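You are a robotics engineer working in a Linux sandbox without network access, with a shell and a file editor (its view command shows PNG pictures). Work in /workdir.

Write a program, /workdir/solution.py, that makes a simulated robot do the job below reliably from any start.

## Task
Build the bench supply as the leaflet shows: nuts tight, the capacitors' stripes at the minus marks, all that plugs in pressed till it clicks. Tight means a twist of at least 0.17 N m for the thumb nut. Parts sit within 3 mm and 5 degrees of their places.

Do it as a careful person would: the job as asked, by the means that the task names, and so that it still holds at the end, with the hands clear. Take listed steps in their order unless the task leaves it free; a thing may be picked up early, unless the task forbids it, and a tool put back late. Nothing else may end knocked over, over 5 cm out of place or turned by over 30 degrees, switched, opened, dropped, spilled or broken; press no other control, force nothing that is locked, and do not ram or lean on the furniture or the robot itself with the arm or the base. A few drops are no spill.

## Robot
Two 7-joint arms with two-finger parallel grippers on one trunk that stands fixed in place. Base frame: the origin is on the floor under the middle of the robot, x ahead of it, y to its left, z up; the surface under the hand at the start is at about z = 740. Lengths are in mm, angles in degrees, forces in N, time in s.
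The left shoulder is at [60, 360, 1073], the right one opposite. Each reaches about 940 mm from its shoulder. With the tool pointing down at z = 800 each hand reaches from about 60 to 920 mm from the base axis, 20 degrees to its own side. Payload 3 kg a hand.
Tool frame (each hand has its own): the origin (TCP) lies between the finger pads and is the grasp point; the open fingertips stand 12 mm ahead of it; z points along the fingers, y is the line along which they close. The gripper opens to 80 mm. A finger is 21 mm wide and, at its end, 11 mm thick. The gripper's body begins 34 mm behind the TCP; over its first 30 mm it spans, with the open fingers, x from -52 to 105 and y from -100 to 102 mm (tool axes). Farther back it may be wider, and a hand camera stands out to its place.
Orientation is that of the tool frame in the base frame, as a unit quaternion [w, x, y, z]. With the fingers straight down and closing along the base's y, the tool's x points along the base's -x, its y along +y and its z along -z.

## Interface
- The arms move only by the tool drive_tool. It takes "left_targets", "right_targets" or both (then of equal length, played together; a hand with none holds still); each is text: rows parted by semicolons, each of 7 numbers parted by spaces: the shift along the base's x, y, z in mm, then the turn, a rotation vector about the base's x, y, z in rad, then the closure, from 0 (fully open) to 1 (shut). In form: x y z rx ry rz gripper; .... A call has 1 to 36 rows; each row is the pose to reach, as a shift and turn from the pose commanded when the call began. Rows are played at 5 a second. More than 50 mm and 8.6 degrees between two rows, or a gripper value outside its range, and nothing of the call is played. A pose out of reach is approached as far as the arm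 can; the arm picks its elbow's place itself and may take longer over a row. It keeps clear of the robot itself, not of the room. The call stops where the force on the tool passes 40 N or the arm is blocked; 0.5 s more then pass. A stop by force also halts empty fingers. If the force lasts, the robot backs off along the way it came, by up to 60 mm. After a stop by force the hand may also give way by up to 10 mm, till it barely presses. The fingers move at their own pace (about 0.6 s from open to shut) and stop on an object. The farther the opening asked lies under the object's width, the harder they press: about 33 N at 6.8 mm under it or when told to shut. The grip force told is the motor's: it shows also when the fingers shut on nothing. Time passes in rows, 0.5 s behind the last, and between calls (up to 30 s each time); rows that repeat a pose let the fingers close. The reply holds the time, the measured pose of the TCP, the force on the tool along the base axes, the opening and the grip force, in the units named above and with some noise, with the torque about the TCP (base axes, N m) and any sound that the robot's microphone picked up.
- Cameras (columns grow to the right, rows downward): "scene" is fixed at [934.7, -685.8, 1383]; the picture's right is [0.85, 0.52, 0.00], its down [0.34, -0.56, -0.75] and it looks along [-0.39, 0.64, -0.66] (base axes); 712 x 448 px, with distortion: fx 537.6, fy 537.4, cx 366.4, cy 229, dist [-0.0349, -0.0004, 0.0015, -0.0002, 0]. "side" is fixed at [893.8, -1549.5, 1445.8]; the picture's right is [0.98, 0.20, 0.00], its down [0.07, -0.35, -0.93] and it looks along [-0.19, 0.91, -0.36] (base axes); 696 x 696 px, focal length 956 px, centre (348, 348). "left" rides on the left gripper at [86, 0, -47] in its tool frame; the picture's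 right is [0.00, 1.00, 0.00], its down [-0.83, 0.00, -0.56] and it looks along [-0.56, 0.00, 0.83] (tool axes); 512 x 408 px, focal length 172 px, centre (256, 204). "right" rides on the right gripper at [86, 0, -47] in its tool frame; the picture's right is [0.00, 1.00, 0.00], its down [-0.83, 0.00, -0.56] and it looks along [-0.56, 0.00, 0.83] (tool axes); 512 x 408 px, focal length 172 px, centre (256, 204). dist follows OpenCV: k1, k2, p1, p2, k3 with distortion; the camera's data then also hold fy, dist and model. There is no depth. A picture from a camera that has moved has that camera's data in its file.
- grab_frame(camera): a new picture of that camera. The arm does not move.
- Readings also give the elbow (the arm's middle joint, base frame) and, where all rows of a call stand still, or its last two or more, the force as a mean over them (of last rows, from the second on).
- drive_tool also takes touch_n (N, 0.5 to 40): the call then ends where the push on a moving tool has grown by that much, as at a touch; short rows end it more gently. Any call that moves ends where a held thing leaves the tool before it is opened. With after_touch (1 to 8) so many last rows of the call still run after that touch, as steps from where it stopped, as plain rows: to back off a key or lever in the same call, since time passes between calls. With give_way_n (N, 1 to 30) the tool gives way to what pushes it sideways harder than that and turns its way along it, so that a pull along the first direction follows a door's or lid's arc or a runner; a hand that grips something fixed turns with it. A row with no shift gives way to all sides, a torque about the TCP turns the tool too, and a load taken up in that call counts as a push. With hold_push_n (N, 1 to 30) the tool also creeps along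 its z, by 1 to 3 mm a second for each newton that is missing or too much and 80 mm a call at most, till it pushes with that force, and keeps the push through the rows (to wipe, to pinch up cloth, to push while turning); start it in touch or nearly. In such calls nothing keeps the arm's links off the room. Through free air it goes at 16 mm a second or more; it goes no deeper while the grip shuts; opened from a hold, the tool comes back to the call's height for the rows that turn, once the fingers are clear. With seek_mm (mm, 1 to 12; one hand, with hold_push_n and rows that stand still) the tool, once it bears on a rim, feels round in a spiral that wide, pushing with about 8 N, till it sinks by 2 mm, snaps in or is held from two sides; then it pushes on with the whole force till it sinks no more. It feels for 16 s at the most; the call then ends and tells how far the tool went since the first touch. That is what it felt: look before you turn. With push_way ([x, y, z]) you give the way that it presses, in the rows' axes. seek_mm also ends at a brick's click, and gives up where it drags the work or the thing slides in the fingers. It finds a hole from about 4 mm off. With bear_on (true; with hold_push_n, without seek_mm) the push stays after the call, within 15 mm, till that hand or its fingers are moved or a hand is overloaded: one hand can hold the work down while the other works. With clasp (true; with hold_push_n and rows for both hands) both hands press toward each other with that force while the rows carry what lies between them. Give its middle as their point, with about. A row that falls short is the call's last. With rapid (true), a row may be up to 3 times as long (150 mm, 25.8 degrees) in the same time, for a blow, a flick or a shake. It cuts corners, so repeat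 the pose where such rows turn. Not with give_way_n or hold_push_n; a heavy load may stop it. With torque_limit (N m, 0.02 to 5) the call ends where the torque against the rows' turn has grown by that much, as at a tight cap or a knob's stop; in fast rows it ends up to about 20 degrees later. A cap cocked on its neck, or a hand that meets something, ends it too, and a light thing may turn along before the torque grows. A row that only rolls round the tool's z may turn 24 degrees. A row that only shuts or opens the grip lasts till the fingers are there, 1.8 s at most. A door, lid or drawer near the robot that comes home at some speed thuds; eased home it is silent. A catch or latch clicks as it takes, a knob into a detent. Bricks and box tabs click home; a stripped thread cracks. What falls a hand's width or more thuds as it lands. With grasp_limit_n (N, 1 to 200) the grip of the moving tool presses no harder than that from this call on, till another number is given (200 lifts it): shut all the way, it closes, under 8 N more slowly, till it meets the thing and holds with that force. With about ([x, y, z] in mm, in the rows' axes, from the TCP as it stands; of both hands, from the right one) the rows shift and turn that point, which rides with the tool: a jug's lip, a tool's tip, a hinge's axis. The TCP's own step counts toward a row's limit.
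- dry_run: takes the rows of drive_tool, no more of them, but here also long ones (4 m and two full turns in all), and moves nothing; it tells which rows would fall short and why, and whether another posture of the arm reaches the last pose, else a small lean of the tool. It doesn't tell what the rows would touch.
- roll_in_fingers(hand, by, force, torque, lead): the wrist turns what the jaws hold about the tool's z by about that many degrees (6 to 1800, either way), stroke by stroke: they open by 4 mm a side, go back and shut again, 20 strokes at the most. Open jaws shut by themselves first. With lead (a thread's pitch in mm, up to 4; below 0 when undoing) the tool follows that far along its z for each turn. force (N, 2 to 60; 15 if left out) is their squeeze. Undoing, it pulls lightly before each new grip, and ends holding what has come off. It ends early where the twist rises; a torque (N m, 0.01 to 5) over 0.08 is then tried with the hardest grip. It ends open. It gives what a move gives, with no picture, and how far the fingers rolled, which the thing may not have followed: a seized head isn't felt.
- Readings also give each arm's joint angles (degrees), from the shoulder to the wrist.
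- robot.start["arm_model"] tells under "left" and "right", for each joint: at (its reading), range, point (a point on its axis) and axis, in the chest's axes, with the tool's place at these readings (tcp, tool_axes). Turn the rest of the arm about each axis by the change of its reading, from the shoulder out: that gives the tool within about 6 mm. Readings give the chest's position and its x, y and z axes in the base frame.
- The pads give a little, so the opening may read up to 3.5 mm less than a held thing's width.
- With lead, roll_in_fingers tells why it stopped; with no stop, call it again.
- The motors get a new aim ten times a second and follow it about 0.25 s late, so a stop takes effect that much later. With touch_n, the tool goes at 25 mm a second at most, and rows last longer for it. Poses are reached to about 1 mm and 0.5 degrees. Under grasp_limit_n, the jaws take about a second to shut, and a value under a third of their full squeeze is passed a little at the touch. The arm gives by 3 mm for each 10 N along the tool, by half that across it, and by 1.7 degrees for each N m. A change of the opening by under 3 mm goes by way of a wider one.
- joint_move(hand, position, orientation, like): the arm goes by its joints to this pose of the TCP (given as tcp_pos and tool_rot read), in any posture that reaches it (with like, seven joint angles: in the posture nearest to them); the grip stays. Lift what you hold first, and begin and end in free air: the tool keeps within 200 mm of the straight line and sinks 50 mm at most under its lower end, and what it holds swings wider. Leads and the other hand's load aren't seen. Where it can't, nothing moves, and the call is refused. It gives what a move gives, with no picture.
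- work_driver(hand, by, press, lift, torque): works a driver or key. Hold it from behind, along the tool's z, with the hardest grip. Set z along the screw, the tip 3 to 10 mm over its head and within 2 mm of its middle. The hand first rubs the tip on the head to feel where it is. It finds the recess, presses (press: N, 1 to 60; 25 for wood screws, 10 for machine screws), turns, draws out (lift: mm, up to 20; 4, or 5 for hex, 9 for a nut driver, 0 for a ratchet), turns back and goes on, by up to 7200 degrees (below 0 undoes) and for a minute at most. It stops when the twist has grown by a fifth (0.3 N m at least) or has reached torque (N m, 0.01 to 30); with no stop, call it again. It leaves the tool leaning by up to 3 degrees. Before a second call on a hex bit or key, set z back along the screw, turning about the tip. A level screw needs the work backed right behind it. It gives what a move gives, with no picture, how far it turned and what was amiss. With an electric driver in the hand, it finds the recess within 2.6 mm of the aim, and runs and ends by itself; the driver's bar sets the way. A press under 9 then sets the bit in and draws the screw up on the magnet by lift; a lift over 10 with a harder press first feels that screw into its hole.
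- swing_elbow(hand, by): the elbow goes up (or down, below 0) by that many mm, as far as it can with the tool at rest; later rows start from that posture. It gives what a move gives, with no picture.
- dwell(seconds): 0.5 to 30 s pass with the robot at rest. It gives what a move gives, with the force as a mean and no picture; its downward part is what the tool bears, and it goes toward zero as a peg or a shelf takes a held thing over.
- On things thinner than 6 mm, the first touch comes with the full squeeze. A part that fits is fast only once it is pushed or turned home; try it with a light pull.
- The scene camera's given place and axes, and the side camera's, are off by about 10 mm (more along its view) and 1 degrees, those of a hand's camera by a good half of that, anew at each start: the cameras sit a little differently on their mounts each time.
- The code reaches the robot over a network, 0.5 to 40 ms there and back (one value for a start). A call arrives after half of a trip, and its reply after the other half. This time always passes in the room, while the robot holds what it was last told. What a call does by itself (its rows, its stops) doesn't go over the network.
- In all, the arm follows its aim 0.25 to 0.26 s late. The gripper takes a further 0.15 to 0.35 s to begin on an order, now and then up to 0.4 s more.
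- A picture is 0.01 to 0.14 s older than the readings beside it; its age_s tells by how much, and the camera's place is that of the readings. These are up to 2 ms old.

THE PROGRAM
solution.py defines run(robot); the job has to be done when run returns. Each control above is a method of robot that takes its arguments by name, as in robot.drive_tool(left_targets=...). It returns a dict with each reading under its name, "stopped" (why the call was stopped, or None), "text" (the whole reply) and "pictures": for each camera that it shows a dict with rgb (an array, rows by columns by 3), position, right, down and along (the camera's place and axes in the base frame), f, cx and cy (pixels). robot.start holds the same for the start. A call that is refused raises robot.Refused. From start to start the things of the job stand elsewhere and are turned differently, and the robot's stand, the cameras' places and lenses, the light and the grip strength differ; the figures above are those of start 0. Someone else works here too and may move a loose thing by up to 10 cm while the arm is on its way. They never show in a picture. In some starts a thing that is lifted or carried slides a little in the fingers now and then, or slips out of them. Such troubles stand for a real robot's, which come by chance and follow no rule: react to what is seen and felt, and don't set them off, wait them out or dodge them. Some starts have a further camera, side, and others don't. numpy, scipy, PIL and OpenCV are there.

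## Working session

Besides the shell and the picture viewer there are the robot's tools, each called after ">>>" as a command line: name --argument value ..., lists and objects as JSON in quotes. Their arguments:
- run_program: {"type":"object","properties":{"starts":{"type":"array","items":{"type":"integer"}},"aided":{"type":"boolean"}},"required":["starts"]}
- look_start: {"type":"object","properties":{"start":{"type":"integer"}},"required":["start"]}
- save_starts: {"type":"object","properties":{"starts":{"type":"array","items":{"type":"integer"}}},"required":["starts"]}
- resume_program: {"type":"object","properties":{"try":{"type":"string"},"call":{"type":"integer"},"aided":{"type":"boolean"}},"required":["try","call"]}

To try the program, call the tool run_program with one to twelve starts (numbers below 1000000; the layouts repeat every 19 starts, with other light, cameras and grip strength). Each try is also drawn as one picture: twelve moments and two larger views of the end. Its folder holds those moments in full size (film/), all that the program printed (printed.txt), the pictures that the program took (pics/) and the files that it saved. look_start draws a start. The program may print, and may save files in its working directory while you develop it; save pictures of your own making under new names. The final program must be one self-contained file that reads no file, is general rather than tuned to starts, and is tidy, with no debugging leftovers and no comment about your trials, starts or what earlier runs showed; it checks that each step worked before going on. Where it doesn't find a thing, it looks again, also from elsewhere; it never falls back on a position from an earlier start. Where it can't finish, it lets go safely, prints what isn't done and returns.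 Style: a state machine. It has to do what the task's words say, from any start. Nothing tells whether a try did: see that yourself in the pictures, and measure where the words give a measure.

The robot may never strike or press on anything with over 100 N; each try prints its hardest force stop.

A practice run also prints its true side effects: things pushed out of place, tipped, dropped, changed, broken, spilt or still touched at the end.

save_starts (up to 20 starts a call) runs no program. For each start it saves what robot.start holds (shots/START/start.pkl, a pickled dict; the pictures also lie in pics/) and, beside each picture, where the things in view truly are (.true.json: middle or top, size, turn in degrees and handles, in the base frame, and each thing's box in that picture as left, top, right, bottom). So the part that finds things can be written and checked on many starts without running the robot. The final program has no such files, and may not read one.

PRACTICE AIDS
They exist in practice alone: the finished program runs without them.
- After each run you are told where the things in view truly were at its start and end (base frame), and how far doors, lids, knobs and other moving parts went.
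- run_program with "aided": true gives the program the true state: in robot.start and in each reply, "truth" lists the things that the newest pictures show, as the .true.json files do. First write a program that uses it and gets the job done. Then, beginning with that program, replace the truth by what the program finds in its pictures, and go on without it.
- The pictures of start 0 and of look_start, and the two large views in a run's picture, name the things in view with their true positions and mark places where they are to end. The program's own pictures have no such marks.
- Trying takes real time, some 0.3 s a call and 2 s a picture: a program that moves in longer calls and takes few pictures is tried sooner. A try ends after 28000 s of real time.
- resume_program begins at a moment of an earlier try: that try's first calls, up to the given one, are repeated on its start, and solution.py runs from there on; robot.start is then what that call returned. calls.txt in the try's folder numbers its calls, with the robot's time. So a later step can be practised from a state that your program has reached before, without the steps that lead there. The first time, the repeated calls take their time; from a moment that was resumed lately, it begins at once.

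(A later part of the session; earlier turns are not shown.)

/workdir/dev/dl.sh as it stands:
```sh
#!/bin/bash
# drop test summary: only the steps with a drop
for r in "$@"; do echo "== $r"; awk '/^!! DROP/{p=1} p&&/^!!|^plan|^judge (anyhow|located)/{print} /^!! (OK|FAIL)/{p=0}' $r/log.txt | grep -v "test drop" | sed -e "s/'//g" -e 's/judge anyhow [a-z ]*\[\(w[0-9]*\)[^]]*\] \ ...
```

>>> run_program --starts '[104,105,106,107]' --aided true

```text
start 104: the program ran to its end; ended at 2378 s after 1087 calls; force stops 0; side effects: none; picture: runs/033_start104/film.png
truly, at the start (base frame, mm): supply chassis middle [581.0, -73.0, 774.0], turned -50.0 degrees; ring transformer middle [357.0, 88.0, 755.0], turned -40.0 degrees; clamp disc middle [429.0, 32.0, 746.0], turned -52.0 degrees; board spacer middle [554.0, 138.0, 747.0], turned -41.0 degrees; board spacer middle [489.0, 156.0, 747.0], turned -16.0 degrees; regulator board middle [576.0, 187.0, 757.0], turned -45.0 degrees; cooling fan middle [890.0, -266.0, 760.0], turned -20.0 degrees; thumb nut middle [406.0, 152.0, 748.0], turned -49.0 degrees; thumb nut middle [442.0, 99.0, 748.0], turned -56.0 degrees; thumb nut middle [504.0, 96.0, 748.0], turned -41.0 degrees; smoothing capacitor middle [732.0, -286.0, 765.0], turned -45.0 degrees; smoothing capacitor middle [770.0, -325.0, 765.0], turned -45.0 degrees; square rectifier middle [694.0, -248.0, 755.0], turned -45.0 degrees; cube relay middle [750.0, -192.0, 780.0], turned -45.0 degrees; fuse carrier middle [786.0, -228.0, 765.0], turned -45.0 degrees; heat sink middle [824.0, -265.0, 791.0], turned -45.0 degrees
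truly, at the end (base frame, mm): supply chassis middle [580.0, -73.0, 774.0], turned -50.0 degrees; ring transformer middle [554.0, 29.0, 765.0], turned -81.0 degrees; clamp disc middle [553.0, 29.0, 786.0], turned -56.0 degrees; board spacer middle [473.0, -10.0, 756.0], turned -41.0 degrees; board spacer middle [575.0, -133.0, 756.0], turned -17.0 degrees; regulator board middle [524.0, -72.0, 768.0], turned -50.0 degrees; cooling fan middle [931.0, -164.0, 746.0], turned 122.0 degrees; thumb nut middle [554.0, 29.0, 806.0], turned -51.0 degrees; thumb nut middle [473.0, -10.0, 779.0], turned -61.0 degrees; thumb nut middle [575.0, -133.0, 779.0], turned -42.0 degrees; smoothing capacitor middle [515.0, -60.0, 788.0], turned -50.0 degrees; smoothing capacitor middle [532.0, -84.0, 788.0], turned -50.0 degrees; square rectifier middle [495.0, -38.0, 777.0], turned -51.0 degrees; cube relay middle [552.0, -106.0, 781.0], turned 130.0 degrees; fuse carrier middle [588.0, -12.0, 776.0], turned -37.0 degrees; heat sink middle [613.0, -42.0, 776.0], turned -50.0 degrees

start 105: the program ran to its end; ended at 2794 s after 1248 calls; force stops 1, the hardest at 40 N; side effects: none; picture: runs/033_start105/film.png
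truly, at the start (base frame, mm): supply chassis middle [604.0, -76.0, 774.0], turned -37.0 degrees; ring transformer middle [376.0, 89.0, 755.0], turned -27.0 degrees; clamp disc middle [445.0, 49.0, 746.0], turned -46.0 degrees; board spacer middle [463.0, 178.0, 747.0], turned -23.0 degrees; board spacer middle [511.0, 175.0, 747.0], turned -72.0 degrees; regulator board middle [576.0, 187.0, 757.0], turned -45.0 degrees; cooling fan middle [825.0, -111.0, 760.0], turned -37.0 degrees; thumb nut middle [407.0, 1.0, 748.0], turned -32.0 degrees; thumb nut middle [441.0, 143.0, 748.0], turned -48.0 degrees; thumb nut middle [496.0, 100.0, 748.0], turned -21.0 degrees; smoothing capacitor middle [732.0, -286.0, 765.0], turned -45.0 degrees; smoothing capacitor middle [770.0, -325.0, 765.0], turned -45.0 degrees; square rectifier middle [694.0, -248.0, 755.0], turned -45.0 degrees; cube relay middle [750.0, -192.0, 780.0], turned -45.0 degrees; fuse carrier middle [786.0, -228.0, 765.0], turned -45.0 degrees; heat sink middle [824.0, -265.0, 791.0], turned -45.0 degrees
truly, at the end (base frame, mm): supply chassis middle [603.0, -77.0, 774.0], turned -38.0 degrees; ring transformer middle [555.0, 16.0, 765.0], turned -27.0 degrees; clamp disc middle [555.0, 16.0, 786.0], turned -42.0 degrees; board spacer middle [611.0, -137.0, 756.0], turned -50.0 degrees; board spacer middle [485.0, -39.0, 756.0], turned -66.0 degrees; regulator board middle [547.0, -89.0, 768.0], turned -38.0 degrees; cooling fan middle [665.0, -69.0, 769.0], turned -38.0 degrees; thumb nut middle [484.0, -40.0, 779.0], turned -33.0 degrees; thumb nut middle [555.0, 16.0, 806.0], turned -57.0 degrees; thumb nut middle [639.0, -111.0, 760.0], turned 52.0 degrees; smoothing capacitor middle [420.0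, 82.0, 751.0], turned -120.0 degrees; smoothing capacitor middle [696.0, -206.0, 751.0], turned -65.0 degrees; square rectifier middle [512.0, -62.0, 777.0], turned 142.0 degrees; cube relay middle [582.0, -116.0, 781.0], turned -38.0 degrees; fuse carrier middle [597.0, -16.0, 776.0], turned 156.0 degrees; heat sink middle [628.0, -40.0, 776.0], turned -38.0 degrees

start 106: the program ran to its end; ended at 2224 s after 1026 calls; force stops 1, the hardest at 40 N; side effects: none; picture: runs/033_start106/film.png
truly, at the start (base frame, mm): supply chassis middle [600.0, -72.0, 774.0], turned -51.0 degrees; ring transformer middle [389.0, 93.0, 755.0], turned -39.0 degrees; clamp disc middle [424.0, 12.0, 746.0], turned -54.0 degrees; board spacer middle [460.0, 227.0, 747.0], turned -21.0 degrees; board spacer middle [494.0, 148.0, 747.0], turned -22.0 degrees; regulator board middle [576.0, 187.0, 757.0], turned -45.0 degrees; cooling fan middle [920.0, -167.0, 760.0], turned -44.0 degrees; thumb nut middle [422.0, 152.0, 748.0], turned -40.0 degrees; thumb nut middle [460.0, 117.0, 748.0], turned -31.0 degrees; thumb nut middle [541.0, 115.0, 748.0], turned -49.0 degrees; smoothing capacitor middle [732.0, -286.0, 765.0], turned -45.0 degrees; smoothing capacitor middle [770.0, -325.0, 765.0], turned -45.0 degrees; square rectifier middle [694.0, -248.0, 755.0], turned -45.0 degrees; cube relay middle [750.0, -192.0, 780.0], turned -45.0 degrees; fuse carrier middle [786.0, -228.0, 765.0], turned -45.0 degrees; heat sink middle [824.0, -265.0, 791.0], turned -45.0 degrees
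truly, at the end (base frame, mm): supply chassis middle [600.0, -72.0, 774.0], turned -51.0 degrees; ring transformer middle [576.0, 30.0, 765.0], turned -34.0 degrees; clamp disc middle [575.0, 29.0, 786.0], turned -76.0 degrees; board spacer middle [595.0, -132.0, 756.0], turned -18.0 degrees; board spacer middle [494.0, -8.0, 756.0], turned -21.0 degrees; regulator board middle [544.0, -70.0, 768.0], turned -51.0 degrees; cooling fan middle [662.0, -77.0, 769.0], turned -51.0 degrees; thumb nut middle [575.0, 30.0, 806.0], turned -36.0 degrees; thumb nut middle [594.0, -132.0, 779.0], turned -30.0 degrees; thumb nut middle [493.0, -8.0, 779.0], turned -38.0 degrees; smoothing capacitor middle [535.0, -58.0, 787.0], turned -51.0 degrees; smoothing capacitor middle [552.0, -80.0, 787.0], turned -51.0 degrees; square rectifier middle [515.0, -35.0, 777.0], turned -51.0 degrees; cube relay middle [572.0, -103.0, 781.0], turned 129.0 degrees; fuse carrier middle [609.0, -11.0, 776.0], turned -66.0 degrees; heat sink middle [633.0, -41.0, 776.0], turned 129.0 degrees

start 107: the program ran to its end; ended at 3391 s after 1444 calls; force stops 1, the hardest at 40 N; side effects: none; picture: runs/033_start107/film.png
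truly, at the start (base frame, mm): supply chassis middle [600.0, -52.0, 774.0], turned -48.0 degrees; ring transformer middle [366.0, 99.0, 755.0], turned -58.0 degrees; clamp disc middle [405.0, 32.0, 746.0], turned -39.0 degrees; board spacer middle [464.0, 223.0, 747.0], turned -55.0 degrees; board spacer middle [528.0, 122.0, 747.0], turned -75.0 degrees; regulator board middle [576.0, 187.0, 757.0], turned -45.0 degrees; cooling fan middle [927.0, -207.0, 760.0], turned -66.0 degrees; thumb nut middle [414.0, 185.0, 748.0], turned -48.0 degrees; thumb nut middle [453.0, 139.0, 748.0], turned -61.0 degrees; thumb nut middle [480.0, 95.0, 748.0], turned -44.0 degrees; smoothing capacitor middle [732.0, -286.0, 765.0], turned -45.0 degrees; smoothing capacitor middle [770.0, -325.0, 765.0], turned -45.0 degrees; square rectifier middle [694.0, -248.0, 755.0], turned -45.0 degrees; cube relay middle [750.0, -192.0, 780.0], turned -45.0 degrees; fuse carrier middle [786.0, -228.0, 765.0], turned -45.0 degrees; heat sink middle [824.0, -265.0, 791.0], turned -45.0 degrees
truly, at the end (base frame, mm):
```

```bash
cd /workdir; W=165 dev/dl.sh runs/033_start104 runs/033_start105 | sed -e 's/ ease [^ ]*//; s/ open [^ ]* cost [^ ]*//; s/ bank -\?0 / /' | awk '/^  plan/{sub(/ \[.*/,"")} {print}'
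```

```text
== runs/033_start104
!! DROP clamp disc row 5 at [546.  28. 818.]
  any w036 90 [502.6 29.3 9.2 | yaw 0.8 tilt 0.0] [503.  29. 755.] 0.84
  any w040 30 [502.6 29.1 8.8 | yaw 11.6 tilt 0.0] [503.  29. 755.] 0.79
  plan STACK left score 0.21 w 17 z 16 lean 0->0 yaw -148->-150
!! OK clamp disc 88 s setbacks 1
!! DROP capacitor row 4 at [ 631. -182.  783.]
  any w053 90 [681.2 -234.6 24.0 | yaw 162.8 tilt 116.7] [ 673. -226.  758.] 0.70
  any w057 30 [681.3 -235.1 24.0 | yaw -58.2 tilt 115.2] [ 673. -226.  758.] 0.70
  plan REST right score -0.15 w 22 z 32 lean 0->25 yaw 134->180
  any w062 90 [461.7 128.1 10.6 | yaw -16.3 tilt 90.0] [448. 128. 751.] 0.63
  plan PLUG right score -0.29 w 22 z 36 lean -46->44 yaw 181->138
!! OK capacitor 185 s setbacks 2
!! DROP capacitor row 6 at [ 635. -186.  782.]
  any w068 90 [630.0 -254.4 9.9 | yaw 21.4 tilt 90.0] [ 624. -242.  750.] 0.49
  any w072 30 [629.3 -254.0 10.5 | yaw -148.8 tilt 90.0] [ 623. -242.  751.] 0.60
  plan REST right score -0.10 w 22 z 18 lean -15->-15 yaw 116->60
  any w077 90 [366.4 70.8 10.6 | yaw 157.8 tilt 90.0] [373.  83. 751.] 0.58
  plan REST right score 0.23 w 22 z 33 lean 31->-53 yaw 242->150
  any w082 90 [441.0 118.9 10.3 | yaw 65.0 tilt 90.0] [436. 106. 750.] 0.60
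  plan REST right score 0.23 w 22 z 14 lean 0->0 yaw 71->-30
  any w087 90 [458.6 125.3 10.0 | yaw 121.6 tilt 90.0] [447. 132. 750.] 0.70
  plan PLUG right score -0.39 w 22 z 36 lean -46->44 yaw 149->-56
!! OK capacitor 295 s setbacks 4
!! DROP relay row 9 at [ 551. -105.  800.]
  any w093 90 [585.7 -72.4 9.2 | yaw -139.6 tilt 0.0] [586. -72. 757.] 0.64
  any w097 30 [586.2 -72.4 30.8 | yaw -45.0 tilt 180.0] [586. -72. 763.] 0.62
!! T drag(the relay could not be taken as it lay)
  any w101 90 [570.3 -42.5 30.9 | yaw 180.0 tilt 180.0] [570. -42. 764.] 0.64
  plan REST right score -0.76 w 20 z -5 lean -30->25 yaw -48->-30
  any w106 90 [417.1 132.1 12.6 | yaw -118.5 tilt 90.0] [424. 129. 753.] 0.65
  plan REST left score 0.45 w 20 z 13 lean -46->31 yaw -28->30
  any w111 90 [441.2 106.8 10.2 | yaw -61.8 tilt 90.0] [445. 100. 750.] 0.81
  plan REST left score 0.51 w 26 z 12 lean -30->25 yaw -62->-90
  any w116 90 [436.0 120.7 10.0 | yaw -90.6 tilt 90.0] [436. 113. 750.] 0.86
  plan REST left score 0.51 w 26 z 12 lean -30->25 yaw -91->-90
  any w121 90 [436.7 120.4 10.2 | yaw 89.7 tilt 90.0] [437. 113. 750.] 0.83
  plan REST left score 0.51 w 26 z 12 lean -30->25 yaw -90->-90
  any w126 90 [436.0 126.1 5.5 | yaw -89.8 tilt 34.2] [436. 122. 752.] 0.88
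  plan PLUG right score 0.90 w 26 z 25 lean 0->-34 yaw 90->-51
!! OK relay 458 s setbacks 7
!! DROP rectifier row 2 at [ 628. -179.  768.]
  any w132 90 [662.6 -216.9 6.2 | yaw 135.4 tilt 41.3] [ 664. -218.  749.] 0.58
  any w136 30 [662.7 -216.7 6.7 | yaw 133.1 tilt 41.3] [ 664. -218.  749.] 0.58
  plan PLUG right score 0.89 w 21 z 19 lean 25->-16 yaw 133->130
!! OK rectifier 82 s setbacks 1
!! DROP fuse carrier row 10 at [593. -17. 820.]
  any w142 90 [614.8 -38.9 25.5 | yaw -144.2 tilt 89.5] [619. -44. 765.] 0.66
  any w146 30 [615.5 -38.4 25.4 | yaw 128.6 tilt 90.3] [620. -44. 765.] 0.69
  plan REST right score -0.43 w 16 z 8 lean -30->-39 yaw -48->-60
  any w151 90 [441.4 136.6 8.0 | yaw -158.0 tilt 81.2] [445. 130. 747.] 0.52
  plan PLUG right score 0.46 w 16 z 16 lean -46->35 yaw 120->127
!! OK fuse carrier 181 s setbacks 2
!! DROP heat sink row 8 at [662. -93. 789.]
  any w157 90 [699.1 -158.7 6.8 | yaw 136.9 tilt 27.6] [ 706. -165.  763.] 0.71
  any w161 30 [699.3 -159.2 7.3 | yaw -42.5 tilt 27.6] [ 706. -165.  764.] 0.76
  plan PLUG right score 0.93 w 50 z 38 lean 15->-13 yaw 138->130
!! OK heat sink 81 s setbacks 1
!! DROP fan row 5 at [ 778. -168.  783.]
  any w167 90 [700.6 -106.6 29.4 | yaw -146.2 tilt 90.0] [689. -90. 769.] 0.26
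  any w171 90 [918.2 -148.3 5.9 | yaw 130.0 tilt 90.0] [ 931. -164.  746.] 0.76
  any w175 30 [946.7 -150.3 6.9 | yaw 40.0 tilt 90.0] [ 931. -164.  747.] 0.96
!! T drag(the fan could not be taken as it lay)
  any w178 90 [946.9 -150.5 6.8 | yaw 39.8 tilt 90.0] [ 931. -164.  747.] 0.91
!! T drag(the fan could not be taken as it lay)
  any w181 90 [946.9 -150.3 6.7 | yaw -140.0 tilt 90.0] [ 931. -163.  747.] 0.91
!! T drag(the fan could not be taken as it lay)
  any w184 90 [946.8 -150.3 6.7 | yaw 40.0 tilt 90.0] [ 931. -163.  747.] 0.92
!! T drag(the fan could not be taken as it lay)
  any w187 90 [918.0 -147.9 6.6 | yaw -49.9 tilt 90.0] [ 931. -164.  747.] 0.94
!! T drag(the fan could not be taken as it lay)
  any w190 90 [915.4 -176.5 6.8 | yaw 39.9 tilt 90.0] [ 931. -163.  747.] 0.93
!! T drag(the fan could not be taken as it lay)
  any w193 90 [944.6 -179.3 6.3 | yaw 130.0 tilt 90.0] [ 931. -164.  746.] 0.90
!! T drag(the fan could not be taken as it lay)
  any w196 90 [915.4 -176.7 6.5 | yaw -140.1 tilt 90.0] [ 931. -164.  747.] 0.90
!! T drag(the fan could not be taken as it lay)
  any w199 90 [944.5 -179.2 7.0 | yaw 130.0 tilt 90.0] [ 931. -163.  747.] 0.92
!! T drag(the fan could not be taken as it lay)
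  any w202 90 [946.8 -150.4 6.5 | yaw -140.1 tilt 90.0] [ 931. -164.  747.] 0.92
!! T drag(the fan could not be taken as it lay)
  any w205 90 [946.9 -150.3 6.7 | yaw -140.0 tilt 90.0] [ 931. -164.  747.] 0.92
!! T drag(the fan could not be taken as it lay)
  any w208 90 [946.9 -150.3 6.5 | yaw -140.0 tilt 90.0] [ 931. -163.  747.] 0.92
!! T drag(the fan could not be taken as it lay)
!! FAIL fan setbacks 202 s
!! DROP meter row 9 at [ 673. -127.  812.]
  any w214 90 [667.2 -135.4 51.5 | yaw -25.0 tilt 0.0] [ 667. -135.  806.] 0.58
  plan CLIP right score 0.96 w 43 z 30 lean 0->0 yaw 65->40
!! OK meter 71 s setbacks 1
!! DROP red knob row 8 at [ 645. -152.  814.]
  any w220 90 [691.2 -126.5 81.3 | yaw 0.0 tilt 180.0] [ 691. -126.  813.] 0.33
  any w224 30 [686.8 -117.0 27.0 | yaw 111.4 tilt 112.7] [ 694. -114.  764.] 0.33
  any w228 90 [532.3 -83.8 51.9 | yaw -166.7 tilt 0.0] [532. -84. 800.] 0.16
  any w232 90 [675.6 -211.7 0.7 | yaw -70.4 tilt 0.0] [ 676. -212.  749.] 0.78
  any w236 30 [675.8 -211.1 0.6 | yaw 20.1 tilt 0.0] [ 676. -211.  749.] 0.74
  plan CLIP right score 0.62 w 20 z 23 lean -17->-17 yaw -40->30
!! OK red knob 181 s setbacks 1
!! DROP blue knob row 2 at [ 733. -130.  814.]
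  any w242 90 [772.5 -116.4 0.1 | yaw 0.1 tilt 0.0] [ 772. -116.  748.] 0.70
  any w246 30 [772.3 -116.3 0.4 | yaw -89.8 tilt 0.0] [ 772. -116.  749.] 0.66
  plan CLIP right score 0.94 w 20 z 15 lean 0->0 yaw 40->20
!! OK blue knob 87 s setbacks 1
== runs/033_start105
!! DROP thumb nut row 8 at [551.  22. 818.]
  any w043 90 [518.9 55.8 -0.6 | yaw 90.2 tilt 0.0] [519.  56. 747.] 0.71
  any w047 30 [518.9 55.9 -0.2 | yaw 94.2 tilt 0.0] [519.  56. 748.] 0.71
  plan SCREW left score 0.05 w 24 z 24 lean 17->17 yaw -26->-37
!! OK thumb nut 89 s setbacks 1
!! DROP capacitor row 7 at [ 586. -132.  798.]
  any w053 90 [635.8 -157.5 20.1 | yaw -43.7 tilt 90.0] [ 644. -147.  760.] 0.52
  any w057 30 [636.3 -157.2 19.4 | yaw -55.2 tilt 90.0] [ 645. -146.  759.] 0.65
!! T drag(the capacitor could not be taken as it lay)
  any w061 90 [642.7 -154.9 19.6 | yaw 147.6 tilt 90.0] [ 651. -144.  760.] 0.59
  plan PLUG left score -0.64 w 22 z 36 lean -46->45 yaw 52->61
!! OK capacitor 152 s setbacks 2
!! DROP capacitor row 10 at [ 575. -116.  798.]
  any w067 90 [535.8 -78.3 33.9 | yaw -52.6 tilt 3.6] [536. -79. 788.] 0.53
  any w071 30 [535.6 -80.5 34.0 | yaw -52.6 tilt 0.0] [536. -80. 788.] 0.57
  plan PLUG right score 0.60 w 22 z 27 lean 3->0 yaw 85->163
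!! T insert(the capacitor did not go in)
  plan PLUG right score 0.60 w 22 z 27 lean 3->0 yaw 85->163
!! T insert(the capacitor did not go in)
  plan REST right score 0.99 w 22 z 27 lean 1->0 yaw 163->120
  any w078 90 [464.2 78.9 10.6 | yaw 36.2 tilt 90.0] [451.  80. 751.] 0.67
  plan REST right score -1.05 w 22 z 14 lean 0->0 yaw -3->-30
  any w083 90 [406.6 85.1 9.8 | yaw -36.2 tilt 90.0] [418.  78. 750.] 0.70
  plan REST right score -0.52 w 22 z 36 lean 0->0 yaw 150->-30
  any w088 90 [431.1 72.8 10.9 | yaw 65.7 tilt 90.0] [419.  80. 751.] 0.71
  plan PLUG right score -0.28 w 22 z 36 lean -46->44 yaw 150->-42
!! T insert(the capacitor did not go in)
  plan PLUG right score -0.28 w 22 z 36 lean -46->44 yaw 150->-42
!! T insert(the capacitor did not go in)
  plan REST right score -0.66 w 22 z 36 lean 43->-39 bank 1 yaw -43->-30
  any w095 90 [460.5 156.0 10.7 | yaw -25.7 tilt 90.0] [472. 149. 751.] 0.75
  plan REST right score -0.58 w 22 z 36 lean -0->0 yaw 149->-30
!! FAIL capacitor time 538 s
!! DROP rectifier row 2 at [ 636. -190.  787.]
  any w104 90 [669.6 -248.8 24.7 | yaw 0.0 tilt 180.0] [ 670. -249.  761.] 0.73
  any w108 30 [669.9 -248.8 24.6 | yaw 63.4 tilt 180.0] [ 670. -249.  761.] 0.81
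  plan REST right score -0.39 w 21 z -6 lean 31->-30 yaw 82->150
  any w113 90 [410.4 9.3 9.6 | yaw 147.2 tilt 90.0] [413.   7. 750.] 0.76
  plan REST right score 0.58 w 21 z 9 lean -15->25 yaw -33->60
  any w118 90 [456.9 146.9 6.0 | yaw -118.1 tilt 41.3] [458. 149. 749.] 0.65
  plan PLUG right score 0.85 w 21 z 19 lean 25->-16 yaw 242->-38
!! OK rectifier 233 s setbacks 3
!! DROP fuse carrier row 3 at [ 707. -140.  810.]
  any w124 90 [724.5 -147.5 9.8 | yaw -153.0 tilt 100.4] [ 718. -144.  751.] 0.79
!! T drag(the fuse carrier could not be taken as it lay)
  any w128 90 [741.9 -149.7 9.0 | yaw 27.0 tilt 92.2] [ 737. -145.  749.] 0.79
!! T drag(the fuse carrier could not be taken as it lay)
  any w132 90 [741.9 -149.8 8.9 | yaw 27.1 tilt 92.6] [ 737. -145.  749.] 0.74
!! T drag(the fuse carrier could not be taken as it lay)
  any w136 90 [743.8 -141.5 9.9 | yaw 62.0 tilt 97.0] [ 739. -137.  751.] 0.75
  plan REST right score -0.20 w 16 z 2 lean 0->0 yaw -43->60
  any w141 90 [460.2 162.0 7.3 | yaw -143.5 tilt 81.2] [457. 156. 746.] 0.69
  plan REST right score 0.20 w 16 z 7 lean 25->-56 yaw 239->150
  any w146 90 [507.1 131.8 12.8 | yaw 7.1 tilt 180.0] [507. 132. 760.] 0.55
  any w150 30 [507.1 131.9 13.2 | yaw -135.0 tilt 180.0] [507. 132. 760.] 0.57
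  plan REST right score 0.14 w 16 z -4 lean 15->-39 yaw 73->-30
  any w155 90 [463.8 150.4 7.6 | yaw 76.9 tilt 80.9] [470. 147. 746.] 0.56
  plan PLUG right score 0.44 w 16 z 14 lean -39->42 yaw 152->157
!! OK fuse carrier 402 s setbacks 7
!! DROP heat sink row 8 at [662. -77. 787.]
  any w161 90 [675.0 -132.6 30.9 | yaw 135.5 tilt 90.0] [ 688. -119.  771.] 0.42
  any w165 30 [704.9 -89.2 46.3 | yaw -173.4 tilt 108.5] [ 693. -103.  780.] 0.53
!! T drag(the heat sink could not be taken as it lay)
  any w169 90 [654.1 -69.9 50.0 | yaw -43.7 tilt 92.0] [666. -55. 789.] 0.54
  any w173 30 [698.4 -20.3 64.2 | yaw -75.7 tilt 108.7] [686. -33. 798.] 0.48
  any w177 90 [691.9 -99.3 9.3 | yaw 142.6 tilt 0.0] [692. -99. 768.] 0.45
  any w181 30 [693.7 -108.2 7.9 | yaw 145.0 tilt 0.0] [ 694. -108.  767.] 0.46
  any w185 90 [703.1 -129.9 23.7 | yaw 138.8 tilt 90.0] [ 689. -118.  764.] 0.78
  any w189 30 [703.3 -129.9 23.8 | yaw 138.8 tilt 90.0] [ 689. -117.  764.] 0.73
  plan REST right score 0.51 w 50 z 16 lean 0->0 yaw 139->150
  any w194 90 [437.2 -5.3 14.6 | yaw 150.2 tilt 90.0] [421.   4. 755.] 0.84
  plan PLUG right score 0.75 w 50 z 46 lean -53->37 yaw 150->142
!! OK heat sink 288 s setbacks 3
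!! DROP fan row 4 at [687. -75. 771.]
  any w200 90 [738.5 -111.5 36.8 | yaw 144.4 tilt 86.3] [750. -95. 778.] 0.84
  any w204 30 [738.5 -111.3 37.0 | yaw -36.3 tilt 86.9] [750. -95. 778.] 0.82
  plan STACK right score 0.98 w 41 z 36 lean 0->0 yaw 144->142
!! OK fan 85 s setbacks 1
!! DROP panel row 6 at [688. -98. 772.]
  any w211 90 [687.5 -48.3 7.8 | yaw 15.0 tilt 10.0] [691. -45. 775.] 0.54
  any w215 30 [687.4 -48.5 7.6 | yaw 15.0 tilt 10.2] [691. -45. 775.] 0.57
  plan PLUG right score 0.93 w 44 z 58 lean 9->0 bank 4 yaw 195->142
!! OK panel 82 s setbacks 1
!! DROP meter row 8 at [ 705. -110.  802.]
  any w221 90 [780.5 -100.9 16.8 | yaw 87.0 tilt 74.0] [781. -87. 761.] 0.76
  any w225 30 [780.9 -100.9 16.7 | yaw 87.4 tilt 74.0] [781. -87. 761.] 0.77
  plan REST right score -0.31 w 37 z 29 lean 0->0 yaw -93->-30
  any w230 90 [474.1 146.9 16.7 | yaw 149.9 tilt 74.0] [462. 154. 761.] 0.79
  plan REST right score 0.52 w 37 z 24 lean -46->28 yaw 150->150
  any w235 90 [464.1 153.2 -0.4 | yaw 149.8 tilt 0.0] [464. 153. 754.] 0.78
  plan CLIP right score 0.88 w 43 z 30 lean 0->0 yaw 240->52
!! OK meter 215 s setbacks 3
!! DROP red knob row 2 at [ 763. -166.  795.]
  any w241 90 [811.0 -177.3 -0.0 | yaw 78.1 tilt 0.0] [ 811. -177.  748.] 0.79
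  any w245 30 [810.9 -177.1 0.3 | yaw 78.1 tilt 0.0] [ 811. -177.  748.] 0.77
  plan CLIP right score -0.05 w 20 z 20 lean 0->0 yaw 28->32
!! OK red knob 90 s setbacks 1
!! DROP blue knob row 10 at [ 695. -137.  820.]
  any w251 90 [719.1 -114.2 64.4 | yaw -78.0 tilt 0.0] [ 719. -114.  813.] 0.67
  plan CLIP right score 0.97 w 20 z 15 lean 0->0 yaw 2->22
!! OK blue knob 62 s setbacks 1
```

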